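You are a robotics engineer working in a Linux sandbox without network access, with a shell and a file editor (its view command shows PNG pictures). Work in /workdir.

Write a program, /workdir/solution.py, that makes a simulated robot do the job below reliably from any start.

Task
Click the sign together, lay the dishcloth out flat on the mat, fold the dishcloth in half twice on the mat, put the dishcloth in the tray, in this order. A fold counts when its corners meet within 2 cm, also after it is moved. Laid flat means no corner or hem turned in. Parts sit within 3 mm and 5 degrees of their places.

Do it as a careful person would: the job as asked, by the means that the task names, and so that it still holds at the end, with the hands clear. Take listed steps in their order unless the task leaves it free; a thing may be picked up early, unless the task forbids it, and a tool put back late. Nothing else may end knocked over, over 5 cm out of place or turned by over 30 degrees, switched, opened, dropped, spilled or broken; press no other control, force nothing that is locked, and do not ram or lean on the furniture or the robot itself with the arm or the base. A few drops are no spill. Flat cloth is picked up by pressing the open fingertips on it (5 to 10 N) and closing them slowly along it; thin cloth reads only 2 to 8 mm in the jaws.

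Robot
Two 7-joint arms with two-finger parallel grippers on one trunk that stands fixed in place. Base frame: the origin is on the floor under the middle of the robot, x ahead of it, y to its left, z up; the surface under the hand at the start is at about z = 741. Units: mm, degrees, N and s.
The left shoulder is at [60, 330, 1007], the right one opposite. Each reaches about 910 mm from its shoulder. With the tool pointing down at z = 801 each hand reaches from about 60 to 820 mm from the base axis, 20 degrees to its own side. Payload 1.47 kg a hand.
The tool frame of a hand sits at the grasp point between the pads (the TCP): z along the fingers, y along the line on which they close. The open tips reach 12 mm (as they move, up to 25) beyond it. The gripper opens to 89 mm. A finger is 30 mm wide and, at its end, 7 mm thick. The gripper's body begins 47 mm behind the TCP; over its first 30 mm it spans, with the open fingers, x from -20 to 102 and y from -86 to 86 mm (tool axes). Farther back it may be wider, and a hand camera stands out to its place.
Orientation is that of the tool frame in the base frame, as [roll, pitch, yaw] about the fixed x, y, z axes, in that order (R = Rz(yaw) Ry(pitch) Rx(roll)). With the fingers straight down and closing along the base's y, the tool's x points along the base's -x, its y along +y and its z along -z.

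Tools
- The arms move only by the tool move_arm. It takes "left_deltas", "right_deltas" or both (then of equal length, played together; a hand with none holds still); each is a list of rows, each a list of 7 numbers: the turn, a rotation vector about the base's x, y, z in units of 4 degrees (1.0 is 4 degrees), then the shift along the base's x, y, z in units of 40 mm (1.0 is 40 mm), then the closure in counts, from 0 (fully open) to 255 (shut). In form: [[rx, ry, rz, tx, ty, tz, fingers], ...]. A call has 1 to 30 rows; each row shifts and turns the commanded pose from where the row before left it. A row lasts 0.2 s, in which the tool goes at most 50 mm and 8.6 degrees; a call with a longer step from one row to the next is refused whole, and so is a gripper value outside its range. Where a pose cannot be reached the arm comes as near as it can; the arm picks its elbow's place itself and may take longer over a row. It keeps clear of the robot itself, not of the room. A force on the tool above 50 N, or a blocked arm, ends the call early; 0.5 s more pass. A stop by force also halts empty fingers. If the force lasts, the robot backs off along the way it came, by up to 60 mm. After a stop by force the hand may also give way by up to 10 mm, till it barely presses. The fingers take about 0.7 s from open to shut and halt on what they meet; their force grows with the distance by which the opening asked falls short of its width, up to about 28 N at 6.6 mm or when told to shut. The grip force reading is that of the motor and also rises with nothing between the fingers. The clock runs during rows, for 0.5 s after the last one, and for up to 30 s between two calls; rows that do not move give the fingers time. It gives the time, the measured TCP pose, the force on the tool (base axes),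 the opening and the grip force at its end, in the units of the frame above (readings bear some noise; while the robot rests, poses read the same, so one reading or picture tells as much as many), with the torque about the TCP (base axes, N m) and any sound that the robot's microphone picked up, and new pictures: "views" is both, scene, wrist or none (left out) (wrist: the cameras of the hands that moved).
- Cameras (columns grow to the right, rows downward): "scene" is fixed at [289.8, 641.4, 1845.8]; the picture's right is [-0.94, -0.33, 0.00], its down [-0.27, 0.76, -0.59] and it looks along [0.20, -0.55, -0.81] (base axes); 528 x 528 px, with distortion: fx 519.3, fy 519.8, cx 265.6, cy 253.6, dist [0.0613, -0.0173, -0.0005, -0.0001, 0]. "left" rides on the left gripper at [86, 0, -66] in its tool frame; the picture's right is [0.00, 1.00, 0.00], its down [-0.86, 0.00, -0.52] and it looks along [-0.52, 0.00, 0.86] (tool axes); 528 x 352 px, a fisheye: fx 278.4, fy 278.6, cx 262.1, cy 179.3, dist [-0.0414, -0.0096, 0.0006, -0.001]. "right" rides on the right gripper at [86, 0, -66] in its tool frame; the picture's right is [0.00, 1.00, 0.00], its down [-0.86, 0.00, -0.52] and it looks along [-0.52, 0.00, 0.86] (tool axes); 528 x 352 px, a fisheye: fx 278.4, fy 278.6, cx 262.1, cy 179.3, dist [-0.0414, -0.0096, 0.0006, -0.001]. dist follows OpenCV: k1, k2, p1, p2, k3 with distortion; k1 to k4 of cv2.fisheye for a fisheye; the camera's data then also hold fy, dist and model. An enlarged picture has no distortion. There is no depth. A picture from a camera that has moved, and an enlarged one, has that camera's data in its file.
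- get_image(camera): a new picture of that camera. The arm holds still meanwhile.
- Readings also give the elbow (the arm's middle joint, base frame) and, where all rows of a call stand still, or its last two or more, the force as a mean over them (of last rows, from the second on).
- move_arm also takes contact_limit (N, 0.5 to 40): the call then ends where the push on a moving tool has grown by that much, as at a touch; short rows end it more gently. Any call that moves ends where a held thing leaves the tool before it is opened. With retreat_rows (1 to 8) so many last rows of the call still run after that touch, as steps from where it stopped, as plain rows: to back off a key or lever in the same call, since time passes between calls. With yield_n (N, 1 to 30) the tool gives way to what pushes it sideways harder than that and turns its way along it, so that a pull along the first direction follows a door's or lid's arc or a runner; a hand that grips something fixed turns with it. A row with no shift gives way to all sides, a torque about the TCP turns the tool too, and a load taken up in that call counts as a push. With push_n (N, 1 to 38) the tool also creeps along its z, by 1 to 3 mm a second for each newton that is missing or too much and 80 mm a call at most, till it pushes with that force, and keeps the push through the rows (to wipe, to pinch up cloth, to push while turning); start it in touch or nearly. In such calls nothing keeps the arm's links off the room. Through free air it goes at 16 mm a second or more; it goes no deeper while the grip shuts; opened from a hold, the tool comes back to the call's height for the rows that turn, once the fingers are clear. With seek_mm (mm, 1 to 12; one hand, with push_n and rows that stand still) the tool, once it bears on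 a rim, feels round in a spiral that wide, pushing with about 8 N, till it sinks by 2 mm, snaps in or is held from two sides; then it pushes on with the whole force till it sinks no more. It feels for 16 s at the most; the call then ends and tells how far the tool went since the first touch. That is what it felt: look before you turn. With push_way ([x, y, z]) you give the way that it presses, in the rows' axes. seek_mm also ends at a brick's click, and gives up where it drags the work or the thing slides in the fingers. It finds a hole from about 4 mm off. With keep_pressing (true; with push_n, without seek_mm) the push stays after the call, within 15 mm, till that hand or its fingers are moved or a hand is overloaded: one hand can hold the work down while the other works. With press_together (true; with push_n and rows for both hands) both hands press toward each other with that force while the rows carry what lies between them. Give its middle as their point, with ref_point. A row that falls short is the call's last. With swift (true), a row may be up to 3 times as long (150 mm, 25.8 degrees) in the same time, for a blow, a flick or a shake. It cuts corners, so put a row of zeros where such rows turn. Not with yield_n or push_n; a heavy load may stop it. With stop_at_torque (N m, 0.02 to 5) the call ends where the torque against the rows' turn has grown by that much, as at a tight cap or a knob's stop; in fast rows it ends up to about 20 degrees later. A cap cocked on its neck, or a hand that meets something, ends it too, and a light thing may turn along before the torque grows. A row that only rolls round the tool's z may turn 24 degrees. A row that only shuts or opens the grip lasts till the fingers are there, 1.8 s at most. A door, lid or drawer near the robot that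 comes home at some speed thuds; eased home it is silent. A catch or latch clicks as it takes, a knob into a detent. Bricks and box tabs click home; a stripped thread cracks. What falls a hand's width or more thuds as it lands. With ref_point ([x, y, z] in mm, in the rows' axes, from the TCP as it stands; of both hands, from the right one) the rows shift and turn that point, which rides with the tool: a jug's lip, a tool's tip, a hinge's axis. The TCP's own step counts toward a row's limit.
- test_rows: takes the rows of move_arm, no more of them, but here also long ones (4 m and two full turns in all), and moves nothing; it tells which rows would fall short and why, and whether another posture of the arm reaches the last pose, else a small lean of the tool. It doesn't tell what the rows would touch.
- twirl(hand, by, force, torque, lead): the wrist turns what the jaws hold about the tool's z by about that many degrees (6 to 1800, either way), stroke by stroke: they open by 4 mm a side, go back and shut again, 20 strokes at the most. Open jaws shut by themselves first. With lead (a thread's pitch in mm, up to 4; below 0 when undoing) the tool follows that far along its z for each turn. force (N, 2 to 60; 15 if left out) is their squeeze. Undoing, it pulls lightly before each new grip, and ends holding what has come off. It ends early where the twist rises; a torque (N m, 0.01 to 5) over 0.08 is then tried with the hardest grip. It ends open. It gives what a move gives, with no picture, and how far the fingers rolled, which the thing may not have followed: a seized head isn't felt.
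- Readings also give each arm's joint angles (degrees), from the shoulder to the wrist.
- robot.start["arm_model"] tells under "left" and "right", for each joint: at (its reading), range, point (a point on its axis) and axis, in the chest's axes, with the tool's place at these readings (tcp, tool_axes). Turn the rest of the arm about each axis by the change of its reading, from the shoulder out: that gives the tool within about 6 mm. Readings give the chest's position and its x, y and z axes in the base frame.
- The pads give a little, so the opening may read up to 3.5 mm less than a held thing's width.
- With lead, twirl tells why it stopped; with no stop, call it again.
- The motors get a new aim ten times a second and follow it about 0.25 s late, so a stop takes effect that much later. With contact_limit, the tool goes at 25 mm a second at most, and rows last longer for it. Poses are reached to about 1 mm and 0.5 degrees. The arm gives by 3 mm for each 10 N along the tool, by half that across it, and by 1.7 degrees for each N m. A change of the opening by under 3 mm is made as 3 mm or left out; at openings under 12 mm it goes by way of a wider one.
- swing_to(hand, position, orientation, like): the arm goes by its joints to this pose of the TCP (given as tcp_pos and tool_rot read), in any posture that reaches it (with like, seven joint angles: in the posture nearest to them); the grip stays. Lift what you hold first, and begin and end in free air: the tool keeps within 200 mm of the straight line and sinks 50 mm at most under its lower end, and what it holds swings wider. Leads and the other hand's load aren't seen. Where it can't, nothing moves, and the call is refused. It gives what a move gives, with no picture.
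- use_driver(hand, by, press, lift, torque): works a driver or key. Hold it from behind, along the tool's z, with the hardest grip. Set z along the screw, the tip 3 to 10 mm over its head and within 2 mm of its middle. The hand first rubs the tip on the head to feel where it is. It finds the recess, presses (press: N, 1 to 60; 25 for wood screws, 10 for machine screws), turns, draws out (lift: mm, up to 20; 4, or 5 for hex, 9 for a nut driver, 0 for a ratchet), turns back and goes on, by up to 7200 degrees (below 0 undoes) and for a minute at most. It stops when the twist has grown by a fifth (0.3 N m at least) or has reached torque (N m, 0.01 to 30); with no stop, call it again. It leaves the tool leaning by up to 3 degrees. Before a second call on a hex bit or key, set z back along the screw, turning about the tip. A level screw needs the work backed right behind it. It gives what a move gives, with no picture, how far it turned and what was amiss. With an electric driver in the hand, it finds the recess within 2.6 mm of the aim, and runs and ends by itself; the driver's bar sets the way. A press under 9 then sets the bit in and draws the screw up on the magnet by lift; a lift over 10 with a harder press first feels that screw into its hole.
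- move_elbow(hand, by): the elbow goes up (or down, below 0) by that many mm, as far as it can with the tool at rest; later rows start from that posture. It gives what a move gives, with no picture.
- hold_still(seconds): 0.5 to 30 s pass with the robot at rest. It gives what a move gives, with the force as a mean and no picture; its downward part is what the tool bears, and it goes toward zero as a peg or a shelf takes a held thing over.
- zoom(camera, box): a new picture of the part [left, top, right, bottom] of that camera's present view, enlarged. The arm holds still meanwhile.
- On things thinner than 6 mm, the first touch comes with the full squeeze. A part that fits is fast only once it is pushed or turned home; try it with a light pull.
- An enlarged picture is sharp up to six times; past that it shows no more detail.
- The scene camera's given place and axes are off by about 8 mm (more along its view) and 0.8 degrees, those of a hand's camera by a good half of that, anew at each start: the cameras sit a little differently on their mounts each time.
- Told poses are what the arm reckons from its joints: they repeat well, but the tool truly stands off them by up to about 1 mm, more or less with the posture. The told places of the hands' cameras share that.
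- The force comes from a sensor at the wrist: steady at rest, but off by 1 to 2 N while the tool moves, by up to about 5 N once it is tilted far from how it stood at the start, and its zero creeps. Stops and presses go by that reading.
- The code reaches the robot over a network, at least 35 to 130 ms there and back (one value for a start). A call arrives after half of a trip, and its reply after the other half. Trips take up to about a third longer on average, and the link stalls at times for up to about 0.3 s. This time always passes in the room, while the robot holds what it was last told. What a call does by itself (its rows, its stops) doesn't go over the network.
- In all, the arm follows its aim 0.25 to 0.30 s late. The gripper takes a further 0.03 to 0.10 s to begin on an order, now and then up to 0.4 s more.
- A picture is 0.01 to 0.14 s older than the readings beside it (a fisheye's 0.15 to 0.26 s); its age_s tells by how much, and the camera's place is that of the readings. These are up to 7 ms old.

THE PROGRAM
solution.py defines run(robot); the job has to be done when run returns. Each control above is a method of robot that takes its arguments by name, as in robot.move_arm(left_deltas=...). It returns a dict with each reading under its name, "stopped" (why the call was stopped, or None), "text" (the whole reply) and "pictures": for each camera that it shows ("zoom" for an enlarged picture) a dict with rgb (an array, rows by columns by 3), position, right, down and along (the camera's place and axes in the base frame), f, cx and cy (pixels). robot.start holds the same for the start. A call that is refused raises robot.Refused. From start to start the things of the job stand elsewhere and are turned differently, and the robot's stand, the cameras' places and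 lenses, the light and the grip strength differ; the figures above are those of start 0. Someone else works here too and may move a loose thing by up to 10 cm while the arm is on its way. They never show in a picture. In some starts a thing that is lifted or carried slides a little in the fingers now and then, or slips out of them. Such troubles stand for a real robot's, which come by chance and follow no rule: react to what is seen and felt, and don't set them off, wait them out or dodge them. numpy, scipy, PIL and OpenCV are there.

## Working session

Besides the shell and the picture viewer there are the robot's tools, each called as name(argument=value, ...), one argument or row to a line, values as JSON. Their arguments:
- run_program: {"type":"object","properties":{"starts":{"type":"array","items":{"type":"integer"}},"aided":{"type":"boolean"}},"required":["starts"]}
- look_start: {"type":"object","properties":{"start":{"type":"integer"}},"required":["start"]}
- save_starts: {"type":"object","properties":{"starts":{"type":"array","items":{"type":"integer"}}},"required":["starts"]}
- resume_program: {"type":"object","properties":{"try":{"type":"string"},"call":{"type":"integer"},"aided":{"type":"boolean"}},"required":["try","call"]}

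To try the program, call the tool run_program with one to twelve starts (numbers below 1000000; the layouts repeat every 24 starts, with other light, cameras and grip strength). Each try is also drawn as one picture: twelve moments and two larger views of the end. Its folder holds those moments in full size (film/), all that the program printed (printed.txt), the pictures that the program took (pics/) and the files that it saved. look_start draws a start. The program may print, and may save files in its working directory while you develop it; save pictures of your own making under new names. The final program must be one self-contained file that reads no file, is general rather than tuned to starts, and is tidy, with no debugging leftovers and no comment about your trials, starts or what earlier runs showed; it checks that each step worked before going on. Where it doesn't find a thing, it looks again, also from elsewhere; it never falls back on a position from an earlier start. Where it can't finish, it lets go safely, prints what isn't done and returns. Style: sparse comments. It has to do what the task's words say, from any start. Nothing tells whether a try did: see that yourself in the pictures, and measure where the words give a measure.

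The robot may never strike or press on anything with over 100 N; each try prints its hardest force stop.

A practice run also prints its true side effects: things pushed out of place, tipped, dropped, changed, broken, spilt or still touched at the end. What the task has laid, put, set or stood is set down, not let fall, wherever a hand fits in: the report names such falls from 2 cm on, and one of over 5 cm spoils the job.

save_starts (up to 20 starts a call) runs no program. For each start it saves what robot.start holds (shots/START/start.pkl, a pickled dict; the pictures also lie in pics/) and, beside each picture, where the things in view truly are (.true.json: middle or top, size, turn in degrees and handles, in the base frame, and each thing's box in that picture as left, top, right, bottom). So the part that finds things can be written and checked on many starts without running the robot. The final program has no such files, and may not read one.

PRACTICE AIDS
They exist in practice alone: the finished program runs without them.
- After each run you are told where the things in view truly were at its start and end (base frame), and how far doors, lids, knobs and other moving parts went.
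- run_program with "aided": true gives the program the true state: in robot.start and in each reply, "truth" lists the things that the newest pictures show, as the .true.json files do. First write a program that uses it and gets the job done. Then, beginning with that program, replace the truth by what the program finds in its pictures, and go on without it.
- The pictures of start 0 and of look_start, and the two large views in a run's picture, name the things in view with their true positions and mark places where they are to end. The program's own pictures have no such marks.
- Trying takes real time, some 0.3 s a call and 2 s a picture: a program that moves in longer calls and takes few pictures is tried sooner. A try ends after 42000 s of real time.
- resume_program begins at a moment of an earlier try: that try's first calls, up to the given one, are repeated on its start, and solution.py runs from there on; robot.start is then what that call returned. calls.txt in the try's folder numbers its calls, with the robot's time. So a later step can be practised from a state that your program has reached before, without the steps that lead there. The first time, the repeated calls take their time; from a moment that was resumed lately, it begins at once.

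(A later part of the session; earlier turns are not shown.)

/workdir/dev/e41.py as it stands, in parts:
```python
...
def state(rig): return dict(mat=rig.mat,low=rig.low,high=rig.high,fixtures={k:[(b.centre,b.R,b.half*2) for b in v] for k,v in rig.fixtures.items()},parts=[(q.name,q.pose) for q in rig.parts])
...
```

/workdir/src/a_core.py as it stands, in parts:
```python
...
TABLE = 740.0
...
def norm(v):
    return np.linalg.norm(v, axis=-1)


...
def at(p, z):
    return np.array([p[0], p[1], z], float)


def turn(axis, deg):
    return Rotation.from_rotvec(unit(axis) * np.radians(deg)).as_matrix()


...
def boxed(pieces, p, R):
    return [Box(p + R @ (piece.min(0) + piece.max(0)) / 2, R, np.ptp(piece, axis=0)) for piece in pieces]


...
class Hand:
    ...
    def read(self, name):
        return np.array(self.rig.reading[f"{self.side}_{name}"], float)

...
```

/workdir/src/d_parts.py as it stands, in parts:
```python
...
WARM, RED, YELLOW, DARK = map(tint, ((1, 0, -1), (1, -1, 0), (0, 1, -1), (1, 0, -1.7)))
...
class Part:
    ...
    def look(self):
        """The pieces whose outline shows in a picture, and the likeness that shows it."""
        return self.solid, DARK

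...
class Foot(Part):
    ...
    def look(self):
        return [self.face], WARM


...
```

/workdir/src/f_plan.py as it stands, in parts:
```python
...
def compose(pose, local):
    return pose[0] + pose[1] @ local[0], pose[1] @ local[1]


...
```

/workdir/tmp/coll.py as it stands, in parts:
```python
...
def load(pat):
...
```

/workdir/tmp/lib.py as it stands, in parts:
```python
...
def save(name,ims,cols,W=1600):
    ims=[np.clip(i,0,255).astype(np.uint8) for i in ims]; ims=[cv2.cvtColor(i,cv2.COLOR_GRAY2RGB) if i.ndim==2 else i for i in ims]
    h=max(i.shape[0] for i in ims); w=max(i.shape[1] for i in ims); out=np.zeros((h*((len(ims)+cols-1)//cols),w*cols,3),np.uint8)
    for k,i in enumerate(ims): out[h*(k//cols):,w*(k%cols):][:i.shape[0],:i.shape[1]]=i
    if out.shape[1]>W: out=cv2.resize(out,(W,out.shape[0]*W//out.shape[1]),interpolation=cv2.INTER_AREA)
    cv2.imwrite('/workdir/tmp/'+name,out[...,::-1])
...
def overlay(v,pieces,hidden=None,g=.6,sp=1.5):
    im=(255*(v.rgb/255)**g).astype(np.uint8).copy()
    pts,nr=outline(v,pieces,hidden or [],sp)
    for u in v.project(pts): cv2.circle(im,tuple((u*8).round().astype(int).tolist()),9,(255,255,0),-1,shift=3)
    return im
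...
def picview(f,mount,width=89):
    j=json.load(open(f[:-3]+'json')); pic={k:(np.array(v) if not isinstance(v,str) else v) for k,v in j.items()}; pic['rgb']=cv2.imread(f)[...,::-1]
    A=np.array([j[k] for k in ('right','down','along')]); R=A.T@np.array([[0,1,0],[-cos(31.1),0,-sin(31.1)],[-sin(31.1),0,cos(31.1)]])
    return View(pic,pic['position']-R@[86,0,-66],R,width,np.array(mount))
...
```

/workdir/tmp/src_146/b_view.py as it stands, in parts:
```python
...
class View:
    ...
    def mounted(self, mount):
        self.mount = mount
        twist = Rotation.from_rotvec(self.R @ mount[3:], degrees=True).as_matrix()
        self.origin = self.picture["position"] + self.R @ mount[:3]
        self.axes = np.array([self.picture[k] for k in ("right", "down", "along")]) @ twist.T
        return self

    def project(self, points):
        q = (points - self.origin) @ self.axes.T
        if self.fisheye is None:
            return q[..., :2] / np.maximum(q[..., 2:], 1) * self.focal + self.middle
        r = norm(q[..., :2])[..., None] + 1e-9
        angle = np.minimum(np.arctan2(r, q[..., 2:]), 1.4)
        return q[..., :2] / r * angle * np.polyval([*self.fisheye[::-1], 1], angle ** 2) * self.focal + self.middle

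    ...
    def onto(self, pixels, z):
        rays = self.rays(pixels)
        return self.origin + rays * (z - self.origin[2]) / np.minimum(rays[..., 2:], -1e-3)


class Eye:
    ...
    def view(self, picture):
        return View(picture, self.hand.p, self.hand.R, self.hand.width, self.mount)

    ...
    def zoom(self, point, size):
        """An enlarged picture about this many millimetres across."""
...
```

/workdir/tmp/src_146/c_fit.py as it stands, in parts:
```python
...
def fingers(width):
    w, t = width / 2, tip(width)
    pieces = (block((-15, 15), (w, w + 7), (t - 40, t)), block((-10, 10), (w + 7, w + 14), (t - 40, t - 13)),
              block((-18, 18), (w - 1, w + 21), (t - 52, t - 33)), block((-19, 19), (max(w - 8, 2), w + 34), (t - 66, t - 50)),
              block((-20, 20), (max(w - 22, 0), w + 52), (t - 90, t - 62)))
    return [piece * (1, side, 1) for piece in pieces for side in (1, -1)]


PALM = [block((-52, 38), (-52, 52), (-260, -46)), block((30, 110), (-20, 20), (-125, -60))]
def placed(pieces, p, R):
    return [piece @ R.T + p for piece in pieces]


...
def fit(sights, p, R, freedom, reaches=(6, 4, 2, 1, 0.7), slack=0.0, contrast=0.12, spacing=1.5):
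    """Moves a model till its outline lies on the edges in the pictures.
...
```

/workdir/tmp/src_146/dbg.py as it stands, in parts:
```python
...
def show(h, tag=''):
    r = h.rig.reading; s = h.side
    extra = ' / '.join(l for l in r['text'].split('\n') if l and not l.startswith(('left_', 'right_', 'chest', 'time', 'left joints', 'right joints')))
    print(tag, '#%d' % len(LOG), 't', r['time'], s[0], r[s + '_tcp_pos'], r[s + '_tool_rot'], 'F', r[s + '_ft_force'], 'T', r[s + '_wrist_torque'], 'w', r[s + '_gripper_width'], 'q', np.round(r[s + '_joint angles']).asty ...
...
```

View /workdir/tmp/a.png

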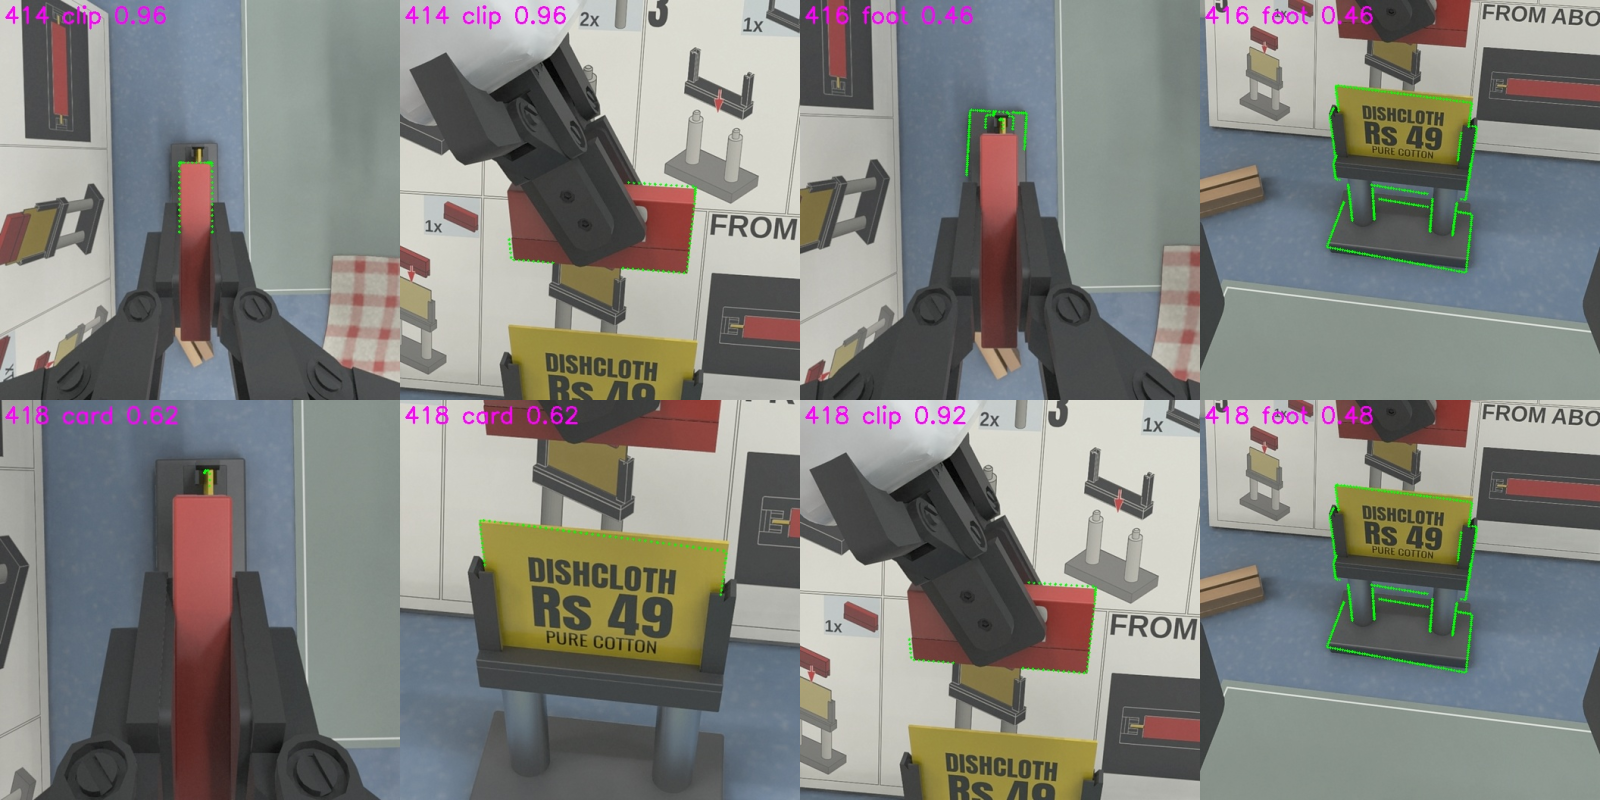

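```bash
cd /workdir && sed -n 1,101p runs/147_start146/log.txt | grep -v "^#[0-9]*       *\[" | grep -v "near cloth" | cut -c1-130; python - <<'P'
import pickle,glob,numpy as np
np.set_printoptions(precision=2,suppress=True)
for f in sorted(glob.glob('runs/147_*/state.pkl')): print(f[-13:-10],[np.round(m,2) for m in pickle.load(open(f,'rb'))['mounts']])
P
ls runs/147_start146 | grep -v "^m[0-9]"
```

```text
#23 tray sure 0.88 [ 614. -452.  740.] -4.0
#29  rec m3 foot True [0.89 0.89 0.89] [712.  -2. 754.]
#81 tray sure 0.82 [ 616. -446.  740.] -4.0
#88  rec m6 card True [0.88 0.88 0.82] [723. 161. 778.]
#92  rec m9 clip True [1. 1. 1.] [749. 254. 755.]
#97  rec m12 frame True [0.99 0.99 1.  ] [ 750. -217.  768.]
#101  rec m20 post True [0.43 0.61 0.71 0.63 0.77 0.77 0.52 0.47] [ 669. -189.  749.]
#111 cover [[-223,493,-30],[-220,215,-51],[138,186,1],[159,457,0]]
#111 cover m0.79 a0.82 yaw -4 at [-45,334] warp 12 err 35
#148  rec m29 post True [0.61 0.79 0.67 0.67 0.6  1.   1.   0.56 0.45] [615. 200. 749.]
#148 PLAN post right True
#153   meas m29 post sup 0.91 [ 668.2 -189.4  748.2] d [-0.7 -0.3 -0.5] [0.  0.  0.1]
#158 FAILED swing_to was refused: it found no way there; nothing moved < call _logged swing go click_in
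#165   meas m30 post sup 0.79 [717.2  32.8 837. ] d [ 0.1  0.3 -2.3] [-1. -0. -0.]
#165   meas m32 post sup 0.52 [717.2  32.6 831.3] d [0.1 0.2 0. ] [-1.  0. -0.]
#165   meas m34 post sup 0.52 [717.3  32.3 825.8] d [ 0.2 -0.2  2.5] [ 0.3 -0.  -0. ]
#165   meas m36 post sup 0.61 [716.8  30.7 837.4] d [-0.3 -0.1  1.7] [ 4.4 -0.   0. ]
#165   meas m38 post sup 0.43 [717.   32.7 828.6] d [-0.1  2.   0.8] [2.2 0.  0. ]
#165   meas m40 post sup 0.33 [717.1  30.7 819.8] d [0. 0. 0.] [0. 0. 0.]
#165   meas m42 post sup 0.48 [717.2  32.  839.9] d [ 0.1 -1.5 -3.2] [-2.2 -0.  -0. ]
#165   meas m44 post sup 0.56 [717.3  30.8 836.2] d [ 0.2 -2.7  1.1] [-4. -0. -0.]
#165   meas m46 post sup 0.48 [717.3  32.  828. ] d [ 0.2 -1.5  0.9] [-3.4 -0.  -0. ]
#167   meas m48 foot sup 0.61 [715.2   0.3 752.2] d [-2.  -0.1 -0.3] [-0.   0.  -0.3]
#172 post 0 0 left [ 0.94 -0.53  0.47] [ 0.7 -0.6 -0.2]
#185   meas m50 foot sup 0.88 [714.4  -0.  752.3] d [-0.8 -0.3  0.2] [-0.   0.   0.1]
#185   meas m51 post sup 0.97 [714.6  31.8 788.8] d [ 0.2 -0.2 -0.6] [ 0.  -0.1 -0. ]
#185 check post 0.97 -0.6
#185 PLAN post right True
#193   meas m52 post sup 1.00 [616.5 200.3 748.5] d [ 2.   0.8 -0.7] [ 0.  -0.   0.5]
#207   meas m53 post sup 0.77 [714.4 -31.4 838.1] d [ 0.   0.2 -1.3] [-0.2 -0.  -0. ]
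#207   meas m55 post sup 0.60 [714.6 -31.4 833.8] d [0.2 0.2 2.4] [-0.2 -0.  -0. ]
#207   meas m57 post sup 0.45 [714.6 -31.4 826.6] d [0.2 0.2 3.1] [-0.4  0.  -0. ]
#207   meas m59 post sup 0.70 [714.2 -32.3 838.2] d [-0.2  0.9  2.3] [ 6.9 -0.1  0. ]
#207   meas m61 post sup 0.35 [714.8 -32.2 828.9] d [0.3 1.  1. ] [ 5.3 -0.   0. ]
#207   meas m63 post sup 0.34 [714.4 -33.2 819.9] d [0. 0. 0.] [0. 0. 0.]
#207   meas m65 post sup 0.42 [714.5 -33.2 842.4] d [ 0.1 -2.7 -0.8] [-3.5 -0.  -0. ]
#207   meas m67 post sup 0.79 [714.5 -31.4 838.1] d [ 0.  -0.9  2.9] [-10.2   0.   -0. ]
#207   meas m69 post sup 0.42 [714.6 -32.3 828.6] d [ 0.2 -1.8  1.4] [-2.8 -0.  -0. ]
#209   meas m71 foot sup 0.70 [715.8   0.3 751.8] d [ 0.6  0.  -0.3] [ 0.   0.  -0.7]
#214 post 0 0 left [ 0.92 -0.25  0.37] [ 0.8 -0.6  0.9]
#230   meas m73 foot sup 0.71 [721.9   1.4 752.1] d [6.1 1.  0.2] [0.  0.  0.2]
#230   meas m74 post sup 0.96 [721.3 -32.4 789.8] d [-0.2 -1.8  0.7] [ 0.3 -0.   0.1]
#230 check post 0.96 0.7
#230 PLAN frame right True
#236   meas m75 frame sup 0.92 [ 749.  -218.4  767.9] d [-0.9 -1.   0.1] [-0. -0. -0.]
#249   meas m76 frame sup 0.64 [716.2  -1.2 887.9] d [ 0.2 -1.  -3.4] [-0.1  0.1 -0. ]
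#249   meas m78 frame sup 0.57 [716.   -1.2 885.6] d [-0.1 -0.9  2.3] [ 0.5  0.1 -0.1]
#249   meas m80 frame sup 0.32 [716.1  -0.3 875.3] d [0. 0. 0.] [0. 0. 0.]
#249   meas m82 frame sup 0.31 [716.1   0.  892.6] d [0. 0. 0.] [0. 0. 0.]
#249   meas m84 frame sup 0.54 [716.4  -1.4 886.7] d [ 0.4 -1.5  2.1] [-7.7  0.  -0.1]
#249   meas m86 frame sup 0.21 [716.1   0.  876.6] d [0. 0. 0.] [0. 0. 0.]
#249   meas m88 frame sup 0.65 [716.1  -1.3 888. ] d [ 0.  -0.5 -2. ] [ 9.8  0.  -0.1]
#249   meas m90 frame sup 0.36 [716.   -0.7 882.8] d [-0.1  0.1  0.8] [ 6.4 -0.1  0.1]
#249   meas m92 frame sup 0.29 [716.1  -0.8 874.1] d [0. 0. 0.] [0. 0. 0.]
#251   meas m94 foot sup 0.76 [715.8  -0.1 751.7] d [-0.  -0.4 -0.1] [-0.  0. -1.]
#256 frame 0 0 left [ 0.73 -0.36  8.15] [ 0.4 -0.4  0.5]
#261   pushed [ 0.43 -0.26  0.05] [-0.3 -0.5  0.4]
#285 press left [ 0.4  -0.6  -0.62] left 15
#304   meas m96 foot sup 0.69 [714.8  -0.2 752. ] d [-0.9 -0.2  0.3] [-0.   0.   1.4]
#304   meas m97 frame sup 0.87 [714.6  -0.  842.1] d [-0.3  0.2  0.8] [ 0.1 -0.1  0.5]
#304 check frame 0.87 0.8
144 [array([4.07, 3.57, 4.38, 0.36, 0.66, 0.1 ]), array([-0.4 , -3.07, -5.89, -0.23, -0.25, -0.04])]
145 [array([-2.57,  1.43,  5.83, -0.09, -0.31, -0.2 ]), array([-3.  , -6.68,  4.75,  0.41,  0.24, -0.51])]
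147 [array([ 3.54,  1.54,  2.98, -0.33,  0.25,  0.06]), array([ 1.6 ,  4.01,  1.67, -0.75,  0.39, -0.43])]
148 [array([-5.2 , -1.53,  7.53,  0.18, -0.13, -0.43]), array([-2.29,  3.01, -7.78, -0.2 ,  0.19, -0.46])]
149 [array([-4.52,  1.94,  5.66,  0.08, -0.28, -1.11]), array([-2.47, -7.23,  1.92, -0.16,  0.39, -0.21])]
150 [array([ 1.88,  0.18, -1.11,  0.06, -0.02,  0.04]), array([-5.46,  0.05,  4.59, -0.11,  0.14,  0.05])]
152 [array([-5.39, -0.11,  3.76,  0.33, -0.04,  0.05]), array([-0.02,  2.46, -2.04,  0.03,  0.04,  0.03])]
154 [array([ 1.02, -5.75, -2.28, -0.25,  0.45,  0.13]), array([-0.38, -4.03, 13.9 , -0.23, -0.01, -0.23])]
155 [array([-5.13, -1.43,  9.21, -0.38,  0.19,  0.02]), array([ 2.55,  4.44, -6.44,  0.2 ,  0.61,  0.01])]
calls.txt
film
film.png
log.txt
pics
printed.txt
solution.py
```

```bash
cd /workdir && cat src/b_view.py src/c_fit.py
```

```text
# ---------------------------------------------------------------- cameras

class View:
    """A hand camera's picture; the mount is a turn and a shift that correct the told camera, in tool axes."""

    def __init__(self, picture, p, R, width, mount=np.zeros(6)):
        self.picture, self.p, self.R, self.width = picture, p, R, float(width)
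        self.rgb = picture["rgb"].astype(np.float32)
        self.size = np.array(self.rgb.shape[1::-1])
        self.focal = np.array([picture["f"], picture.get("fy", picture["f"])])
        self.middle = np.array([picture["cx"], picture["cy"]])
        self.fisheye = picture["dist"] if picture.get("model") == "fisheye" else None
        self.mounted(mount)

    def mounted(self, mount):
        self.mount = mount
        twist = Rotation.from_rotvec(self.R @ mount[3:], degrees=True).as_matrix()
        self.origin = self.picture["position"] + self.R @ mount[:3]
        self.axes = np.array([self.picture[k] for k in ("right", "down", "along")]) @ twist.T
        return self

    def project(self, points):
        q = (points - self.origin) @ self.axes.T
        if self.fisheye is None:
            return q[..., :2] / np.maximum(q[..., 2:], 1) * self.focal + self.middle
        r = norm(q[..., :2])[..., None] + 1e-9
        angle = np.minimum(np.arctan2(r, q[..., 2:]), 1.4)
        return q[..., :2] / r * angle * np.polyval([*self.fisheye[::-1], 1], angle ** 2) * self.focal + self.middle

    def rays(self, pixels):
        q = (np.asarray(pixels, float) - self.middle) / self.focal
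        if self.fisheye is None:
            return unit(np.concatenate([q, np.ones_like(q[..., :1])], -1)) @ self.axes
        angle = r = norm(q)[..., None] + 1e-9
        for _ in range(6):
            angle = r / np.polyval([*self.fisheye[::-1], 1], angle ** 2)
        return np.concatenate([q / r * np.sin(angle), np.cos(angle)], -1) @ self.axes

    def onto(self, pixels, z):
        rays = self.rays(pixels)
        return self.origin + rays * (z - self.origin[2]) / np.minimum(rays[..., 2:], -1e-3)


class Eye:
    def __init__(self, hand):
        self.hand, self.mount, self.calibrated = hand, np.zeros(6), False
        start = hand.rig.robot.start
        first = start["pictures"].get(hand.side) or hand.rig.call("get_image", camera=hand.side)["pictures"][hand.side]
        self.lens = View(first, hand.p, hand.R, hand.width)
        self.place = hand.R.T @ (first["position"] - hand.p)
        self.axis = hand.R.T @ first["along"]

    def view(self, picture):
        return View(picture, self.hand.p, self.hand.R, self.hand.width, self.mount)

    def wide(self):
        self.hand.rig.settle()
        return self.view(self.hand.rig.call("get_image", camera=self.hand.side)["pictures"][self.hand.side])

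    def zoom(self, point, size):
        """An enlarged picture about this many millimetres across."""
        hand, lens = self.hand, self.lens.mounted(self.mount)
        hand.rig.settle()
        point = lens.p + lens.R @ hand.R.T @ (point - hand.p)
        half = np.clip(np.arctan(size / 2 / norm(point - lens.origin)) * lens.focal[0], 30, lens.size[1] / 2 - 1)
        middle = np.clip(lens.project(point), half, lens.size - half)
        box = [int(v) for v in (*(middle - half), *(middle + half))]
        return self.view(hand.rig.call("zoom", camera=hand.side, box=box)["pictures"]["zoom"])

    def pose(self, point, R, distance, pitch=0.0):
        """Where the TCP has to be to see the point at this distance, so many degrees above the picture's middle."""
        return point - R @ (turn(Y, pitch) @ self.axis * distance + self.place)

    def vantages(self, point, azimuths, tilts, distances, pitch=12.0, alone=False):
        """Reachable, clear poses (p, R, q, strain) from which the point is seen."""
        hand = self.hand
        poses = [(self.pose(point, tool(azimuth, tilt), distance, pitch), tool(azimuth, tilt))
                 for azimuth in azimuths for tilt in tilts for distance in distances]
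        q, strain = hand.chain.postures(*map(np.array, zip(*poses)))
        clear = hand.room(q, 89, alone=alone) > 12
        return [(*pose, q[i], strain[i]) for i, pose in enumerate(poses) if clear[i] and strain[i] < 9]
# ---------------------------------------------------------------- outlines

def block(x, y, z):
    return np.array(list(itertools.product(x, y, z)), float)


def barrel(rings, x=0.0):
    """A convex body of revolution about z, from (radius, height) pairs."""
    return np.array([(x + r * cos(a), r * sin(a), z) for r, z in rings for a in range(0, 360, 15)])


def fingers(width):
    w, t = width / 2, tip(width)
    pieces = (block((-15, 15), (w, w + 7), (t - 40, t)), block((-10, 10), (w + 7, w + 14), (t - 40, t - 13)),
              block((-18, 18), (w - 1, w + 21), (t - 52, t - 33)), block((-19, 19), (max(w - 8, 2), w + 34), (t - 66, t - 50)),
              block((-20, 20), (max(w - 22, 0), w + 52), (t - 90, t - 62)))
    return [piece * (1, side, 1) for piece in pieces for side in (1, -1)]


PALM = [block((-52, 38), (-52, 52), (-260, -46)), block((30, 110), (-20, 20), (-125, -60))]


def placed(pieces, p, R):
    return [piece @ R.T + p for piece in pieces]


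def stencil(view, pieces, margin=0.0):
    """The pixels that convex pieces cover, grown by a margin in pixels."""
    mask = np.zeros(view.rgb.shape[:2], np.uint8)
    for piece in pieces:
        ahead = piece[(piece - view.origin) @ view.axes[2] > 5]
        if len(ahead):
            hull = cv2.convexHull(np.clip(view.project(ahead) * 8, -30000, 30000).round().astype(np.int32))
            cv2.fillConvexPoly(mask, hull, 1, shift=3)
    return cv2.distanceTransform(1 - mask, cv2.DIST_L2, 3) <= margin


def own_hand(view, margin):
    return stencil(view, placed(fingers(view.width), view.p, view.R), margin)


def sample(image, pixels):
    pixels = np.asarray(pixels, np.float32)
    flat = pixels.reshape(len(pixels), -1, 2)
    values = cv2.remap(image.astype(np.float32), flat, None, cv2.INTER_LINEAR, borderMode=cv2.BORDER_REPLICATE)
    return values.reshape(pixels.shape[:-1] + image.shape[2:])


def outline(view, pieces, screens, spacing):
    """Points on the outline of convex pieces that no screening box hides, and the outward normals in the picture."""
    flat = [view.project(piece).astype(np.float32) for piece in pieces]
    orders = [cv2.convexHull(corners, returnPoints=False)[:, 0] for corners in flat]
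    points, normals = [], []
    for i, (piece, order) in enumerate(zip(pieces, orders)):
        for a, b in zip(order, np.roll(order, -1)):
            n = int(norm(piece[b] - piece[a]) / spacing + 0.6)
            along = flat[i][b] - flat[i][a]
            if n == 0 or norm(along) < 1.5:
                continue
            normal = unit([along[1], -along[0]])
            line = piece[a] + (piece[b] - piece[a]) * (ramp(n) - 0.5 / n)[:, None]
            for point, outside in zip(line, (view.project(line) + 2 * normal).tolist()):
                if all(j == i or cv2.pointPolygonTest(flat[j][orders[j]], outside, False) < 0 for j in range(len(pieces))):
                    points.append(point)
                    normals.append(normal)
    points, normals = np.reshape(points, (-1, 3)), np.reshape(normals, (-1, 2))
    pixels = view.project(points)
    shown = ((pixels > 3) & (pixels < view.size - 4)).all(1)
    for box in screens:
        shown &= ~box.hides(view.origin, points, 1.5)
    return points[shown], normals[shown]


def edges(likeness, pixels, normals, reach):
    """Offset and height of the steepest fall in likeness along each normal; with several kinds of likeness any counts."""
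    t = np.arange(-int(reach) - 4, int(reach) + 5)
    across = normals[:, None, None, ::-1] * (1, -1) * np.array([-2, 0, 2])[:, None]
    profile = sample(likeness, pixels[:, None, None] + normals[:, None, None] * t[:, None, None] + across).mean(2)
    fall = (profile[:, :-6] + 2 * profile[:, 1:-5] + 2 * profile[:, 2:-4]
            - 2 * profile[:, 4:-2] - 2 * profile[:, 5:-1] - profile[:, 6:]) / 5
    fall, t = fall if likeness.ndim == 2 else norm(np.maximum(fall, 0)), t[3:-3]
    best = 1 + (fall * (1 - 0.3 * (t / t[-1]) ** 2))[:, 1:-1].argmax(1)
    a, b, c = (fall[np.arange(len(best)), best + k] for k in (-1, 0, 1))
    return t[best] + np.clip((a - c) / (2 * np.minimum(a - 2 * b + c, -1e-6)), -1, 1), b


def fit(sights, p, R, freedom, reaches=(6, 4, 2, 1, 0.7), slack=0.0, contrast=0.12, spacing=1.5):
    """Moves a model till its outline lies on the edges in the pictures.

    A sight is (view, likeness, screens, pieces); freedom is how far the model may be expected to shift and turn
    along its own axes, slack how far true edges may lie off it. Returns the pose and the share of the outline that an edge confirms.
    """
    freedom, state, support = np.array(freedom, float), np.zeros(6), 0.0

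    def pose(v):
        return p + R @ (v[:3] * freedom[:3]), R @ Rotation.from_rotvec(v[3:] * freedom[3:], degrees=True).as_matrix()

    for reach in reaches:
        p1, R1 = pose(state)
        found, heights = [], []
        for view, likeness, screens, pieces in sights:
            points, normals = outline(view, placed(pieces, p1, R1), screens, spacing)
            if len(points):
                scale = view.focal[0] / norm(points - view.origin)
                offsets, height = edges(likeness, view.project(points), normals, max(2, (reach + slack) * scale.mean()))
                found.append((view, (points - p1) @ R1, view.project(points) + normals * offsets[:, None], normals / scale[:, None]))
                heights.append(height)
        if sum(map(len, heights)) < 12:
            return p1, R1, 0.0
        heights = np.concatenate(heights)
        weights = np.clip(heights / contrast - 0.5, 0, 1)

        def misses(v):
            p2, R2 = pose(v)
            return np.concatenate([((view.project(local @ R2.T + p2) - target) * normal).sum(1) for view, local, target, normal in found])

        for _ in range(4):
            miss = misses(state)
            J = np.stack([(misses(state + 1e-3 * d) - miss) / 1e-3 for d in np.eye(6)], 1)
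            weight = weights / (1 + (miss / (0.3 * reach + 2 * slack)) ** 2) ** 2 / (0.6 * reach) ** 2
            state = state - np.linalg.solve(J.T @ (J * weight[:, None]) + np.eye(6), J.T @ (weight * miss) + state)
        if reach >= 1:
            support = np.mean((np.abs(misses(state)) < reach + slack) & (heights > contrast))
    return *pose(state), support
```

```bash
cd /workdir && cat tmp/lib.py; ls runs/147_start146/pics | head -50 | tr '\n' ' '; sed -n 25,84p runs/147_start146/calls.txt | cut -c1-150 | grep -n zoom; cat runs/147_start146/pics/$(ls runs/147_start146/pics | grep zoom.json | head -1)
```

```text
import glob,pickle
exec(''.join(open(f).read() for f in sorted(glob.glob('/workdir/src/[a-z]_*.py')))+open('/workdir/src/dbg.py').read())
class Fake:
    def __init__(s,n): s.start=pickle.load(open(f'/workdir/shots/{n}/start.pkl','rb'))
def survey(n):
    d=glob.glob(f'/workdir/runs/04[45]_start{n+24}/out.pkl')[0]; o=pickle.load(open(d,'rb'))
    T={}
    for t in o.pop('truth'): T.setdefault(t['name'],[]).append(t)
    return {k:View(*v) for k,v in o.items()},T
def save(name,ims,cols,W=1600):
    ims=[np.clip(i,0,255).astype(np.uint8) for i in ims]; ims=[cv2.cvtColor(i,cv2.COLOR_GRAY2RGB) if i.ndim==2 else i for i in ims]
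    h=max(i.shape[0] for i in ims); w=max(i.shape[1] for i in ims); out=np.zeros((h*((len(ims)+cols-1)//cols),w*cols,3),np.uint8)
    for k,i in enumerate(ims): out[h*(k//cols):,w*(k%cols):][:i.shape[0],:i.shape[1]]=i
    if out.shape[1]>W: out=cv2.resize(out,(W,out.shape[0]*W//out.shape[1]),interpolation=cv2.INTER_AREA)
    cv2.imwrite('/workdir/tmp/'+name,out[...,::-1])
def closeups(n):
    o=pickle.load(open(f'/workdir/runs/046_start{n}/out.pkl','rb')); return {k:View(*v) for k,v in o.items()}
def overlay(v,pieces,hidden=None,g=.6,sp=1.5):
    im=(255*(v.rgb/255)**g).astype(np.uint8).copy()
    pts,nr=outline(v,pieces,hidden or [],sp)
    for u in v.project(pts): cv2.circle(im,tuple((u*8).round().astype(int).tolist()),9,(255,255,0),-1,shift=3)
    return im
def dark(v): return -np.log(cv2.GaussianBlur(v.rgb[...,2],(0,0),.8)+12)
import json
def picview(f,mount,width=89):
    j=json.load(open(f[:-3]+'json')); pic={k:(np.array(v) if not isinstance(v,str) else v) for k,v in j.items()}; pic['rgb']=cv2.imread(f)[...,::-1]
    A=np.array([j[k] for k in ('right','down','along')]); R=A.T@np.array([[0,1,0],[-cos(31.1),0,-sin(31.1)],[-sin(31.1),0,cos(31.1)]])
    return View(pic,pic['position']-R@[86,0,-66],R,width,np.array(mount))
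def unpack(t):
    pic=dict(t[0]); pic['rgb']=cv2.imdecode(pic['rgb'],1); return View(pic,*t[1:])
KINDS={'foot':Foot,'post':Post,'frame':Frame,'card':Card,'clip':Clip}
def dataset(pat='runs/06[01]_start*/data.pkl'):
    for f in sorted(glob.glob(pat)):
        o=pickle.load(open(f,'rb')); rig=Rig(Fake(0)); st=o['state']; rig.mat,rig.low,rig.high=st['mat'],st['low'],st['high']
        rig.fixtures={k:[Box(*b) for b in v] for k,v in st['fixtures'].items()}
        rig.parts=[KINDS[n](*pose) for n,pose in st['parts'] if n!='post']+[true_part(t) for t in o['truth'].get('sign post',[])]
        yield int(f.split('start')[1].split('/')[0]),rig,o
000_left.json 000_left.png 000_right.json 000_right.png 000_scene.json 000_scene.png 006_left.json 006_left.png 009_left.json 009_left.png 013_left.json 013_left.png 020_right.json 020_right.png 024_right.json 024_right.png 028_right.json 028_right.png 034_left.json 034_left.png 035_zoom.json 035_zoom.png 042_zoom.json 042_zoom.png 048_zoom.json 048_zoom.png 052_zoom.json 052_zoom.png 056_zoom.json 056_zoom.png 062_zoom.json 062_zoom.png 066_zoom.json 066_zoom.png 069_zoom.json 069_zoom.png 076_zoom.json 076_zoom.png 079_zoom.json 079_zoom.png 083_zoom.json 083_zoom.png 087_zoom.json 087_zoom.png 090_zoom.json 090_zoom.png 096_zoom.json 096_zoom.png 100_zoom.json 100_zoom.png 5:29 51.1 s zoom
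10:34 59.7 s zoom
15:39 66.7 s zoom
18:42 71.2 s zoom
21:45 75.3 s zoom
26:50 82.7 s zoom
29:53 86.8 s zoom
32:56 90.0 s zoom
37:61 99.6 s zoom
40:64 103.0 s zoom
43:67 106.3 s zoom
46:70 110.9 s zoom
49:73 114.9 s zoom
54:78 122.4 s zoom
57:81 126.4 s zoom
{"position": [716.2, 2.9, 1002.1], "right": [-0.4467, -0.8946, 0.0], "down": [-0.8782, 0.4384, 0.1913], "along": [-0.1712, 0.0855, -0.9816], "f": 688.6, "cx": 241.6, "cy": 422.4, "age_s": 0.255}
```

```bash
cd /workdir && sed -n 26,40p runs/147_start146/calls.txt | cut -c1-200; cat > tmp/t_cal.py <<'P'
exec(open('/workdir/tmp/lib.py').read())
import sys,os
def calviews(d):
    fs=sorted(glob.glob(d+'/pics/*.png')); fs=[f for f in fs if 'scene' not in f]
    # first run of >=9 zooms in a row; its first is the recognition
    run=[]
    for f in fs:
        if 'zoom' in f: run.append(f)
        elif len(run)>=9: break
        else: run=[]
    return run[1:]
def one(fs,p,R,show=None):
    seen=[];sup=[]
    for f in fs:
        v=picview(f,np.zeros(6))
        p1,R1,s=fit([(v,WARM(v),boxed(fingers(89)+PALM,v.p,v.R),[Foot.face])],p,R,(8,8,8,2,2,3),(16,12,8,5,3,2,1,.6,.4),spacing=2)
        sup.append(round(float(s),2))
        if show is not None: show.append(overlay(v,[Foot.face@R1.T+p1]))
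        if s>.6: seen.append((v,v.project(Foot.face@R1.T+p1)))
    def misses(v):
        face=Foot.face@(turn(Z,v[9])@R).T+p+v[6:9]
        return np.ravel([(view.mounted(v[:6]).project(face)-c)*norm(p-view.origin)/view.focal[0] for view,c in seen])
    r=least_squares(lambda v:np.r_[misses(v)/.4,v[:3]/4,v[3:6]/.4,v[8]/.5],np.zeros(10),loss='soft_l1'); v=r.x
    return v,misses(v).reshape(len(seen),-1).std(1),sup,p+v[6:9]
if __name__=='__main__':
  for d in sorted(glob.glob(sys.argv[1])):
    fs=calviews(d); L=open(d+'/log.txt').read(); p=np.array([float(x) for x in re.search(r'foot True \[[^\]]*\] \[([^\]]*)\]',L)[1].split()]); p=at(p,TABLE); R=turn(Z,-90); ims=[]
    if len(fs)!=14: print(d,len(fs)); continue
    for k in (0,1):
        v,m,sup,q=one(fs[7*k:7*k+7],p,R,ims); print(d[-3:],'LR'[k],v[:6].round(1),'foot',q.round(1),'miss',m.round(2),'sup',min(sup))
    if len(sys.argv)>2: save('a.png',ims,7,1750)
P
cd tmp; rm -f a.png; python t_cal.py '/workdir/runs/147_*'; python t_cal.py '/workdir/runs/147_start146' 1 >/dev/null
```

```text
26 49.4 s swing_to
27 50.8 s hold_still
28 50.9 s get_image
29 51.1 s zoom
30 53.2 s swing_to
31 57.1 s swing_to
32 58.2 s swing_to
33 59.6 s hold_still
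34 59.7 s zoom
35 61.6 s swing_to
36 63.3 s swing_to
37 65.2 s swing_to
38 66.6 s hold_still
39 66.7 s zoom
40 69.8 s swing_to
144 L [4.1 3.6 4.4 0.4 0.7 0.1] foot [716.1   1.  739.6] miss [0.2  0.18 0.11 0.15 0.2  0.13 0.17] sup 0.89
144 R [-0.4 -3.1 -5.9 -0.2 -0.3 -0. ] foot [715.    0.2 740.9] miss [0.18 0.07 0.17 0.15 0.07 0.19 0.06] sup 0.84
145 L [-2.6  1.4  5.8 -0.1 -0.3 -0.2] foot [714.9  99.1 739.6] miss [0.12 0.15 0.11 0.13 0.21 0.12 0.11] sup 0.88
145 R [-3.  -6.7  4.8  0.4  0.2 -0.5] foot [715.7 100.2 740.1] miss [0.18 0.15 0.14 0.1  0.16 0.18 0.09] sup 0.95
146 L [ 0.6 -1.8  2.3  0.1  0.1  0.3] foot [714.9  -0.1 739.7] miss [0.28 0.14 0.15 0.19 0.15 0.22 0.08] sup 0.9
146 R [-7.4 -0.3  4.7  0.5  0.9 -0.4] foot [717.2   0.4 741.1] miss [0.19 0.39 0.18 0.16 0.66 0.23 0.32] sup 0.91
147 L [ 3.6  1.6  3.  -0.3  0.3  0.1] foot [664.4 -49.8 739.6] miss [0.32 0.24 0.22 0.09 0.26 0.05 0.08] sup 0.84
147 R [ 1.6  4.   1.7 -0.8  0.4 -0.4] foot [664.1 -50.3 740.2] miss [0.54 0.26 0.48 0.23 0.99 0.18 0.2 ] sup 0.78
148 L [-5.2 -1.5  7.5  0.2 -0.1 -0.4] foot [664.9 -48.9 739.8] miss [0.16 0.11 0.07 0.09 0.33 0.09 0.2 ] sup 0.76
148 R [-2.3  3.  -7.8 -0.2  0.2 -0.5] foot [664.  -49.7 741. ] miss [0.09 0.21 0.56 0.17 0.42 0.12 0.18] sup 0.92
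149 L [-4.5  1.9  5.7  0.1 -0.3 -1.1] foot [664.7  49.9 739.8] miss [0.11 0.15 0.85 0.06 0.36 0.28 0.19] sup 0.93
149 R [-2.5 -7.2  1.9 -0.2  0.4 -0.2] foot [664.8  50.1 740.3] miss [0.33 0.37 0.18 0.06 0.13 0.13 0.13] sup 0.82
150 L [ 1.9  0.2 -1.1  0.1 -0.   0. ] foot [664.9 149.7 739.5] miss [0.2  0.06 0.21 0.05 0.21 0.11 0.2 ] sup 0.9
150 R [-5.5  0.1  4.6 -0.1  0.1  0. ] foot [664.3 149.7 740.2] miss [0.1  0.13 0.09 0.06 0.11 0.05 0.09] sup 0.83
152 L [-5.4 -0.1  3.8  0.3 -0.   0.1] foot [664.8 100.8 739.8] miss [0.1  0.08 0.17 0.19 0.14 0.06 0.17] sup 0.81
152 R [-0.   2.5 -2.   0.   0.   0. ] foot [665.4  99.7 741. ] miss [0.18 0.21 0.21 0.07 0.11 0.11 0.21] sup 0.9
153 L [-0.5 -1.   7.7  0.2  0.4 -0.3] foot [665.4 -49.9 739.5] miss [0.09 0.15 0.09 0.08 0.12 0.08 0.09] sup 0.8
153 R [ 0.6 -3.3 -5.  -0.   0.8 -0.2] foot [665.9 -49.4 740.4] miss [0.37 0.19 0.49 0.19 0.4  0.16 0.17] sup 0.84
154 L [ 1.  -5.8 -2.3 -0.2  0.4  0.1] foot [714.8  49.8 740.1] miss [0.31 0.22 0.2  0.11 0.1  0.09 0.19] sup 0.86
154 R [-0.4 -4.  13.9 -0.2 -0.  -0.2] foot [715.7  49.9 740.4] miss [0.2  0.12 0.18 0.2  0.21 0.11 0.14] sup 0.83
155 L [-5.1 -1.4  9.2 -0.4  0.2  0. ] foot [664.6 149.7 739.6] miss [0.22 0.03 0.07 0.08 0.05 0.06 0.1 ] sup 0.88
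155 R [ 2.5  4.4 -6.5  0.2  0.6  0. ] foot [664.7 150.2 740.6] miss [0.22 0.11 0.13 0.08 0.13 0.12 0.06] sup 0.88
156 L [-1.9  0.5  2.9  0.   0.4 -0. ] foot [665.3  49.7 739.7] miss [0.05 0.11 0.19 0.06 0.09 0.05 0.09] sup 0.87
156 R [ 1.8 -1.8 -2.3  0.1 -0.2 -0.4] foot [665.4  50.5 740.7] miss [0.19 0.08 0.12 0.16 0.17 0.14 0.1 ] sup 0.88
```

View /workdir/tmp/a.png

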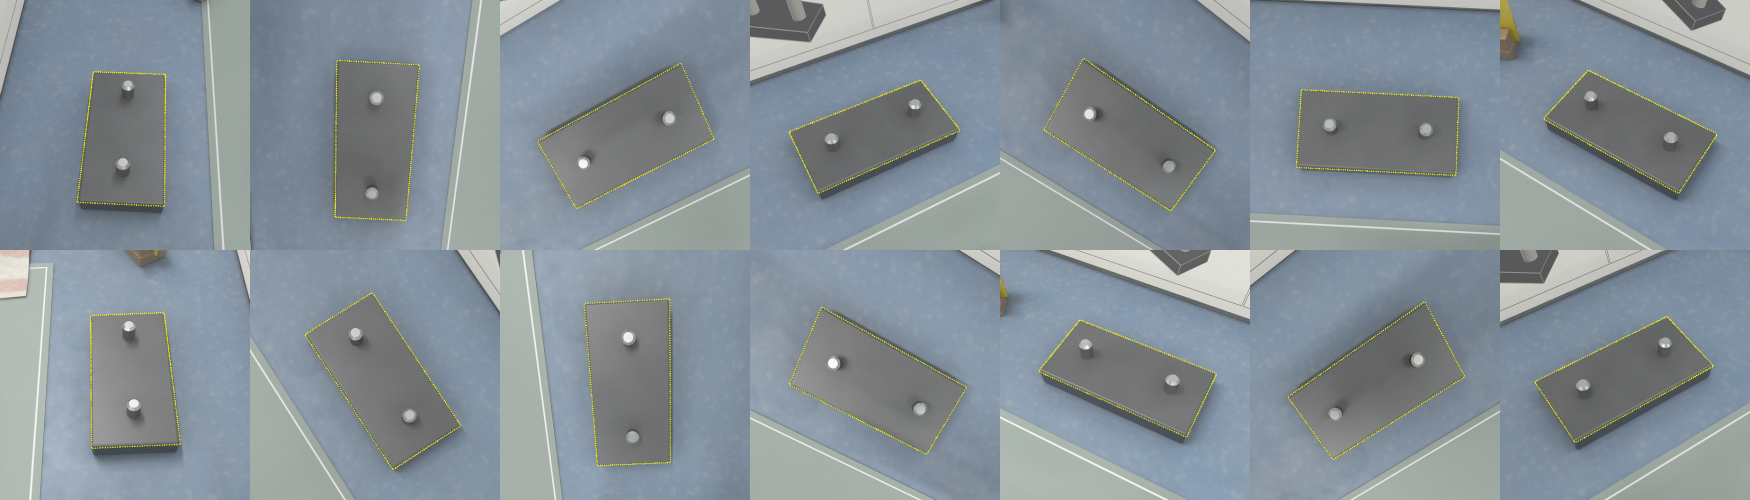

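```bash
cd /workdir && cat > tmp/t_146.py <<'P'
exec(open('/workdir/tmp/lib.py').read())
d='/workdir/runs/147_start146'
calls=[l.split() for l in open(d+'/calls.txt')]
zc=[int(c[0]) for c in calls if c[-1]=='zoom']; fs=sorted(glob.glob(d+'/pics/*zoom.png')); print(len(zc),len(fs))
F=dict(zip(zc,fs)); ML=np.array([.6,-1.8,2.3,.1,.1,.3]); MR=np.array([-7.4,-.3,4.7,.5,.9,-.4])
foot=Foot(np.array([714.5,0,740]),turn(Z,-90.5)); ps=[foot]+[K(*compose(foot.pose,(np.array(q,float),np.eye(3)))) for K,q in ((Post,(32,0,14)),(Post,(-32,0,14)),(Frame,(0,0,74)),(Card,(0,0,91)))]
ims=[]
for c,m in ((416,MR),(416,MR*0),(370,MR),(370,ML),(405,MR),(405,ML),(330,MR),(230,ML)):
    v=picview(F[c],m); print(c,v.origin.round(),v.axes[2].round(2),v.focal,v.middle)
    ims.append(overlay(v,[x for q in ps for x in placed(q.look()[0],*q.pose)]))
save('a.png',ims,4,1800)
P
cd tmp; rm -f a.png; python t_146.py; sed -n 408,418p ../runs/147_start146/calls.txt
```

```text
122 122
416 [ 502.  -27. 1061.] [ 0.74  0.09 -0.67] [598.4 598.4] [264.1 168.4]
416 [ 498.  -27. 1069.] [ 0.73  0.09 -0.68] [598.4 598.4] [264.1 168.4]
370 [ 530.  -22. 1033.] [ 0.57  0.07 -0.82] [574.4 574.4] [261.4 325. ]
370 [ 531.  -20. 1042.] [ 0.56  0.07 -0.83] [574.4 574.4] [261.4 325. ]
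405 [726. -71. 987.] [-0.01  0.08 -1.  ] [655. 655.] [257.9 452.1]
405 [724. -67. 993.] [-0.01  0.07 -1.  ] [655. 655.] [257.9 452.1]
330 [ 499.  -26. 1018.] [ 0.74  0.09 -0.67] [616.6 616.6] [261.2 221.1]
230 [531. -45. 970.] [ 0.55  0.05 -0.83] [779.6 779.6] [314.2 426.6]
408 613.3 s swing_to
409 615.2 s swing_to
410 618.3 s swing_to
411 621.2 s swing_to
412 622.6 s hold_still
413 622.7 s zoom
414 622.8 s zoom
415 623.0 s zoom
416 623.0 s zoom
417 623.4 s zoom
418 623.5 s zoom
```

View /workdir/tmp/a.png

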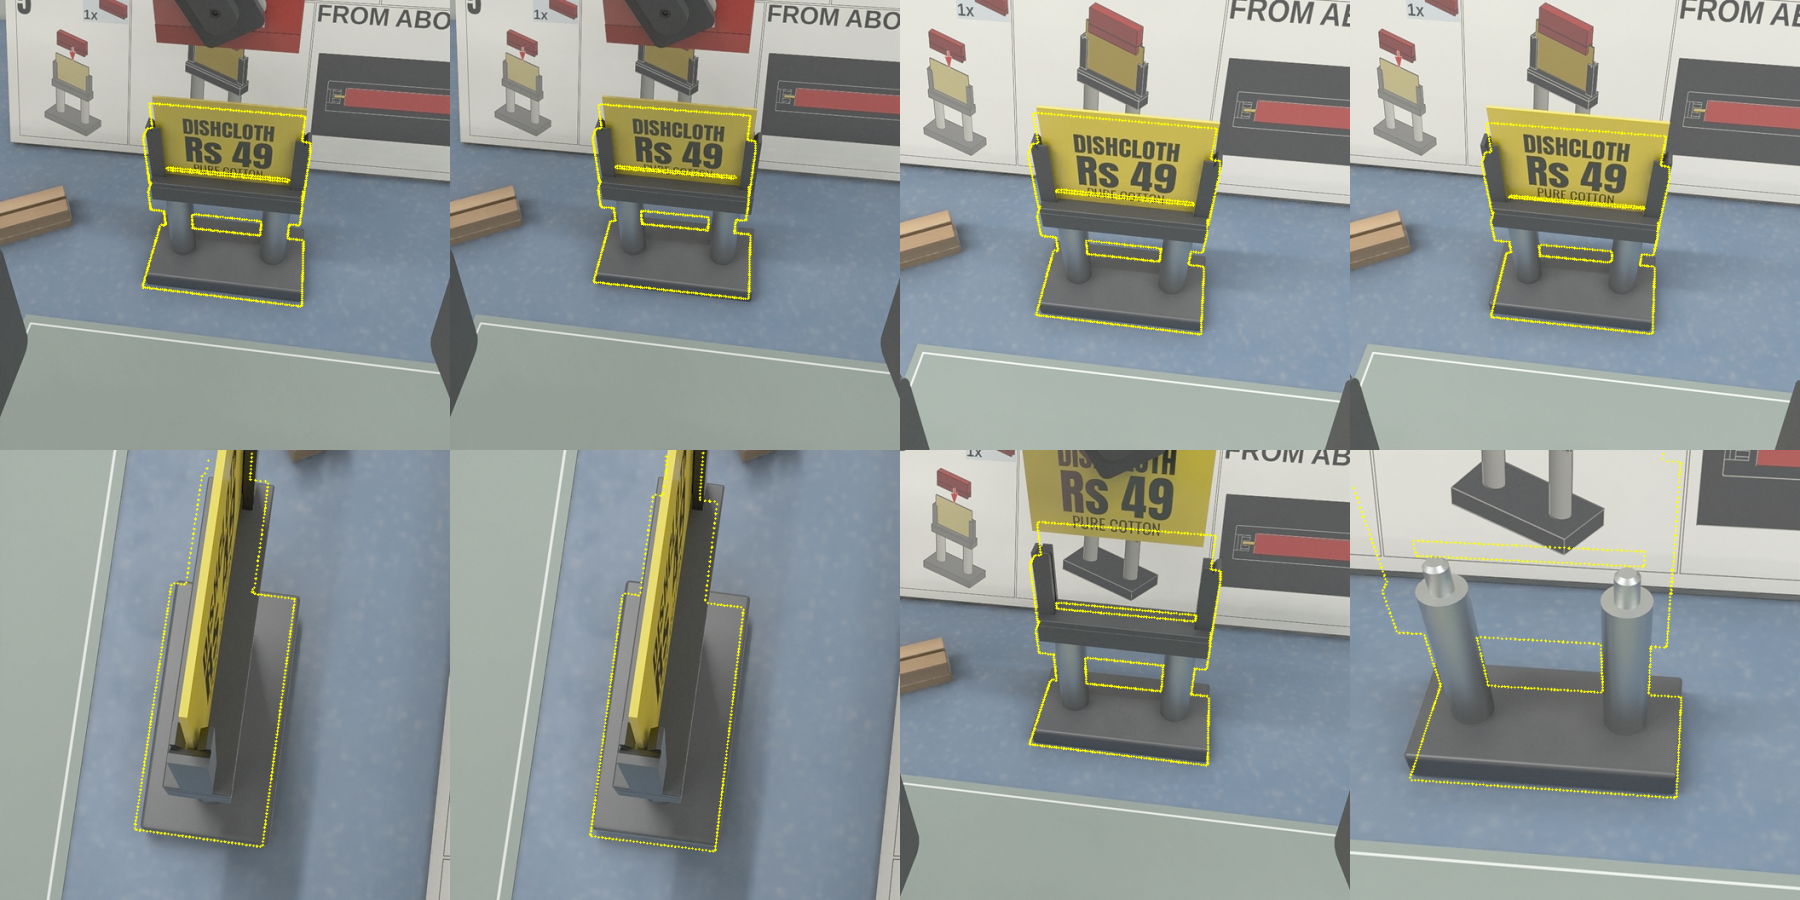

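```bash
cd /workdir && ls -d runs/1[2-4]* | sed 's/_start.*//' | uniq -c | tr '\n' ' '; cat > tmp/t_cal2.py <<'P'
exec(open('/workdir/tmp/t_cal.py').read().split("if __name__")[0])
out={}
for d in sorted(sum((glob.glob('/workdir/runs/%s_*'%r) for r in sys.argv[1].split(',')),[])):
    fs=calviews(d)
    if len(fs)!=14: print(d,len(fs)); continue
    v0=picview(fs[0],np.zeros(6)); 
    c=v0.onto(v0.size/2.,TABLE); t=np.array([round((c[0]-15)/50)*50+15,round(c[1]/50)*50,TABLE]); R=turn(Z,-90); p=t+[-2,1,0]; seen=[]
    for k,f in enumerate(fs):
        v=picview(f,np.zeros(6))
        p1,R1,s=fit([(v,WARM(v),boxed(fingers(89)+PALM,v.p,v.R),[Foot.face])],p,R,(8,8,8,2,2,3),(16,12,8,5,3,2,1,.6,.4),spacing=2)
        seen.append((f,s,v.project(Foot.face@R1.T+p1)))
    out[d]=(t,seen)
pickle.dump(out,open('cal_%s.pkl'%sys.argv[2],'wb'))
P
cd tmp; (timeout 550 python t_cal2.py 147,144,134 a &  timeout 550 python t_cal2.py 146,132,128 b; wait); ls -la cal_*.pkl
```

```text
     12 runs/120      12 runs/121      12 runs/122      11 runs/123      10 runs/124      10 runs/125      11 runs/126      11 runs/127      12 runs/128       1 runs/129       1 runs/130      12 runs/131      12 runs/132      12 runs/133      12 runs/134      12 runs/135      12 runs/136       6 runs/137       1 runs/138       6 runs/139       3 runs/140       3 runs/141      12 runs/142      12 runs/143      12 runs/144      12 runs/145      12 runs/146      12 runs/147 /workdir/runs/128_start84 0
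/workdir/runs/128_start85 0
/workdir/runs/128_start86 0
/workdir/runs/128_start87 0
/workdir/runs/128_start88 0
/workdir/runs/128_start89 0
/workdir/runs/128_start90 0
/workdir/runs/128_start91 0
/workdir/runs/128_start92 0
/workdir/runs/128_start93 0
/workdir/runs/128_start94 0
/workdir/runs/128_start95 0
/workdir/runs/132_start84 0
/workdir/runs/132_start85 0
/workdir/runs/132_start86 0
/workdir/runs/132_start87 0
/workdir/runs/132_start88 0
/workdir/runs/132_start89 0
/workdir/runs/132_start90 0
/workdir/runs/132_start91 0
/workdir/runs/132_start92 0
/workdir/runs/132_start93 0
/workdir/runs/132_start94 0
/workdir/runs/132_start95 0
-rw-r--r-- 1 agent agent 150523 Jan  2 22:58 cal_a.pkl
-rw-r--r-- 1 agent agent  50077 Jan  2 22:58 cal_b.pkl
```

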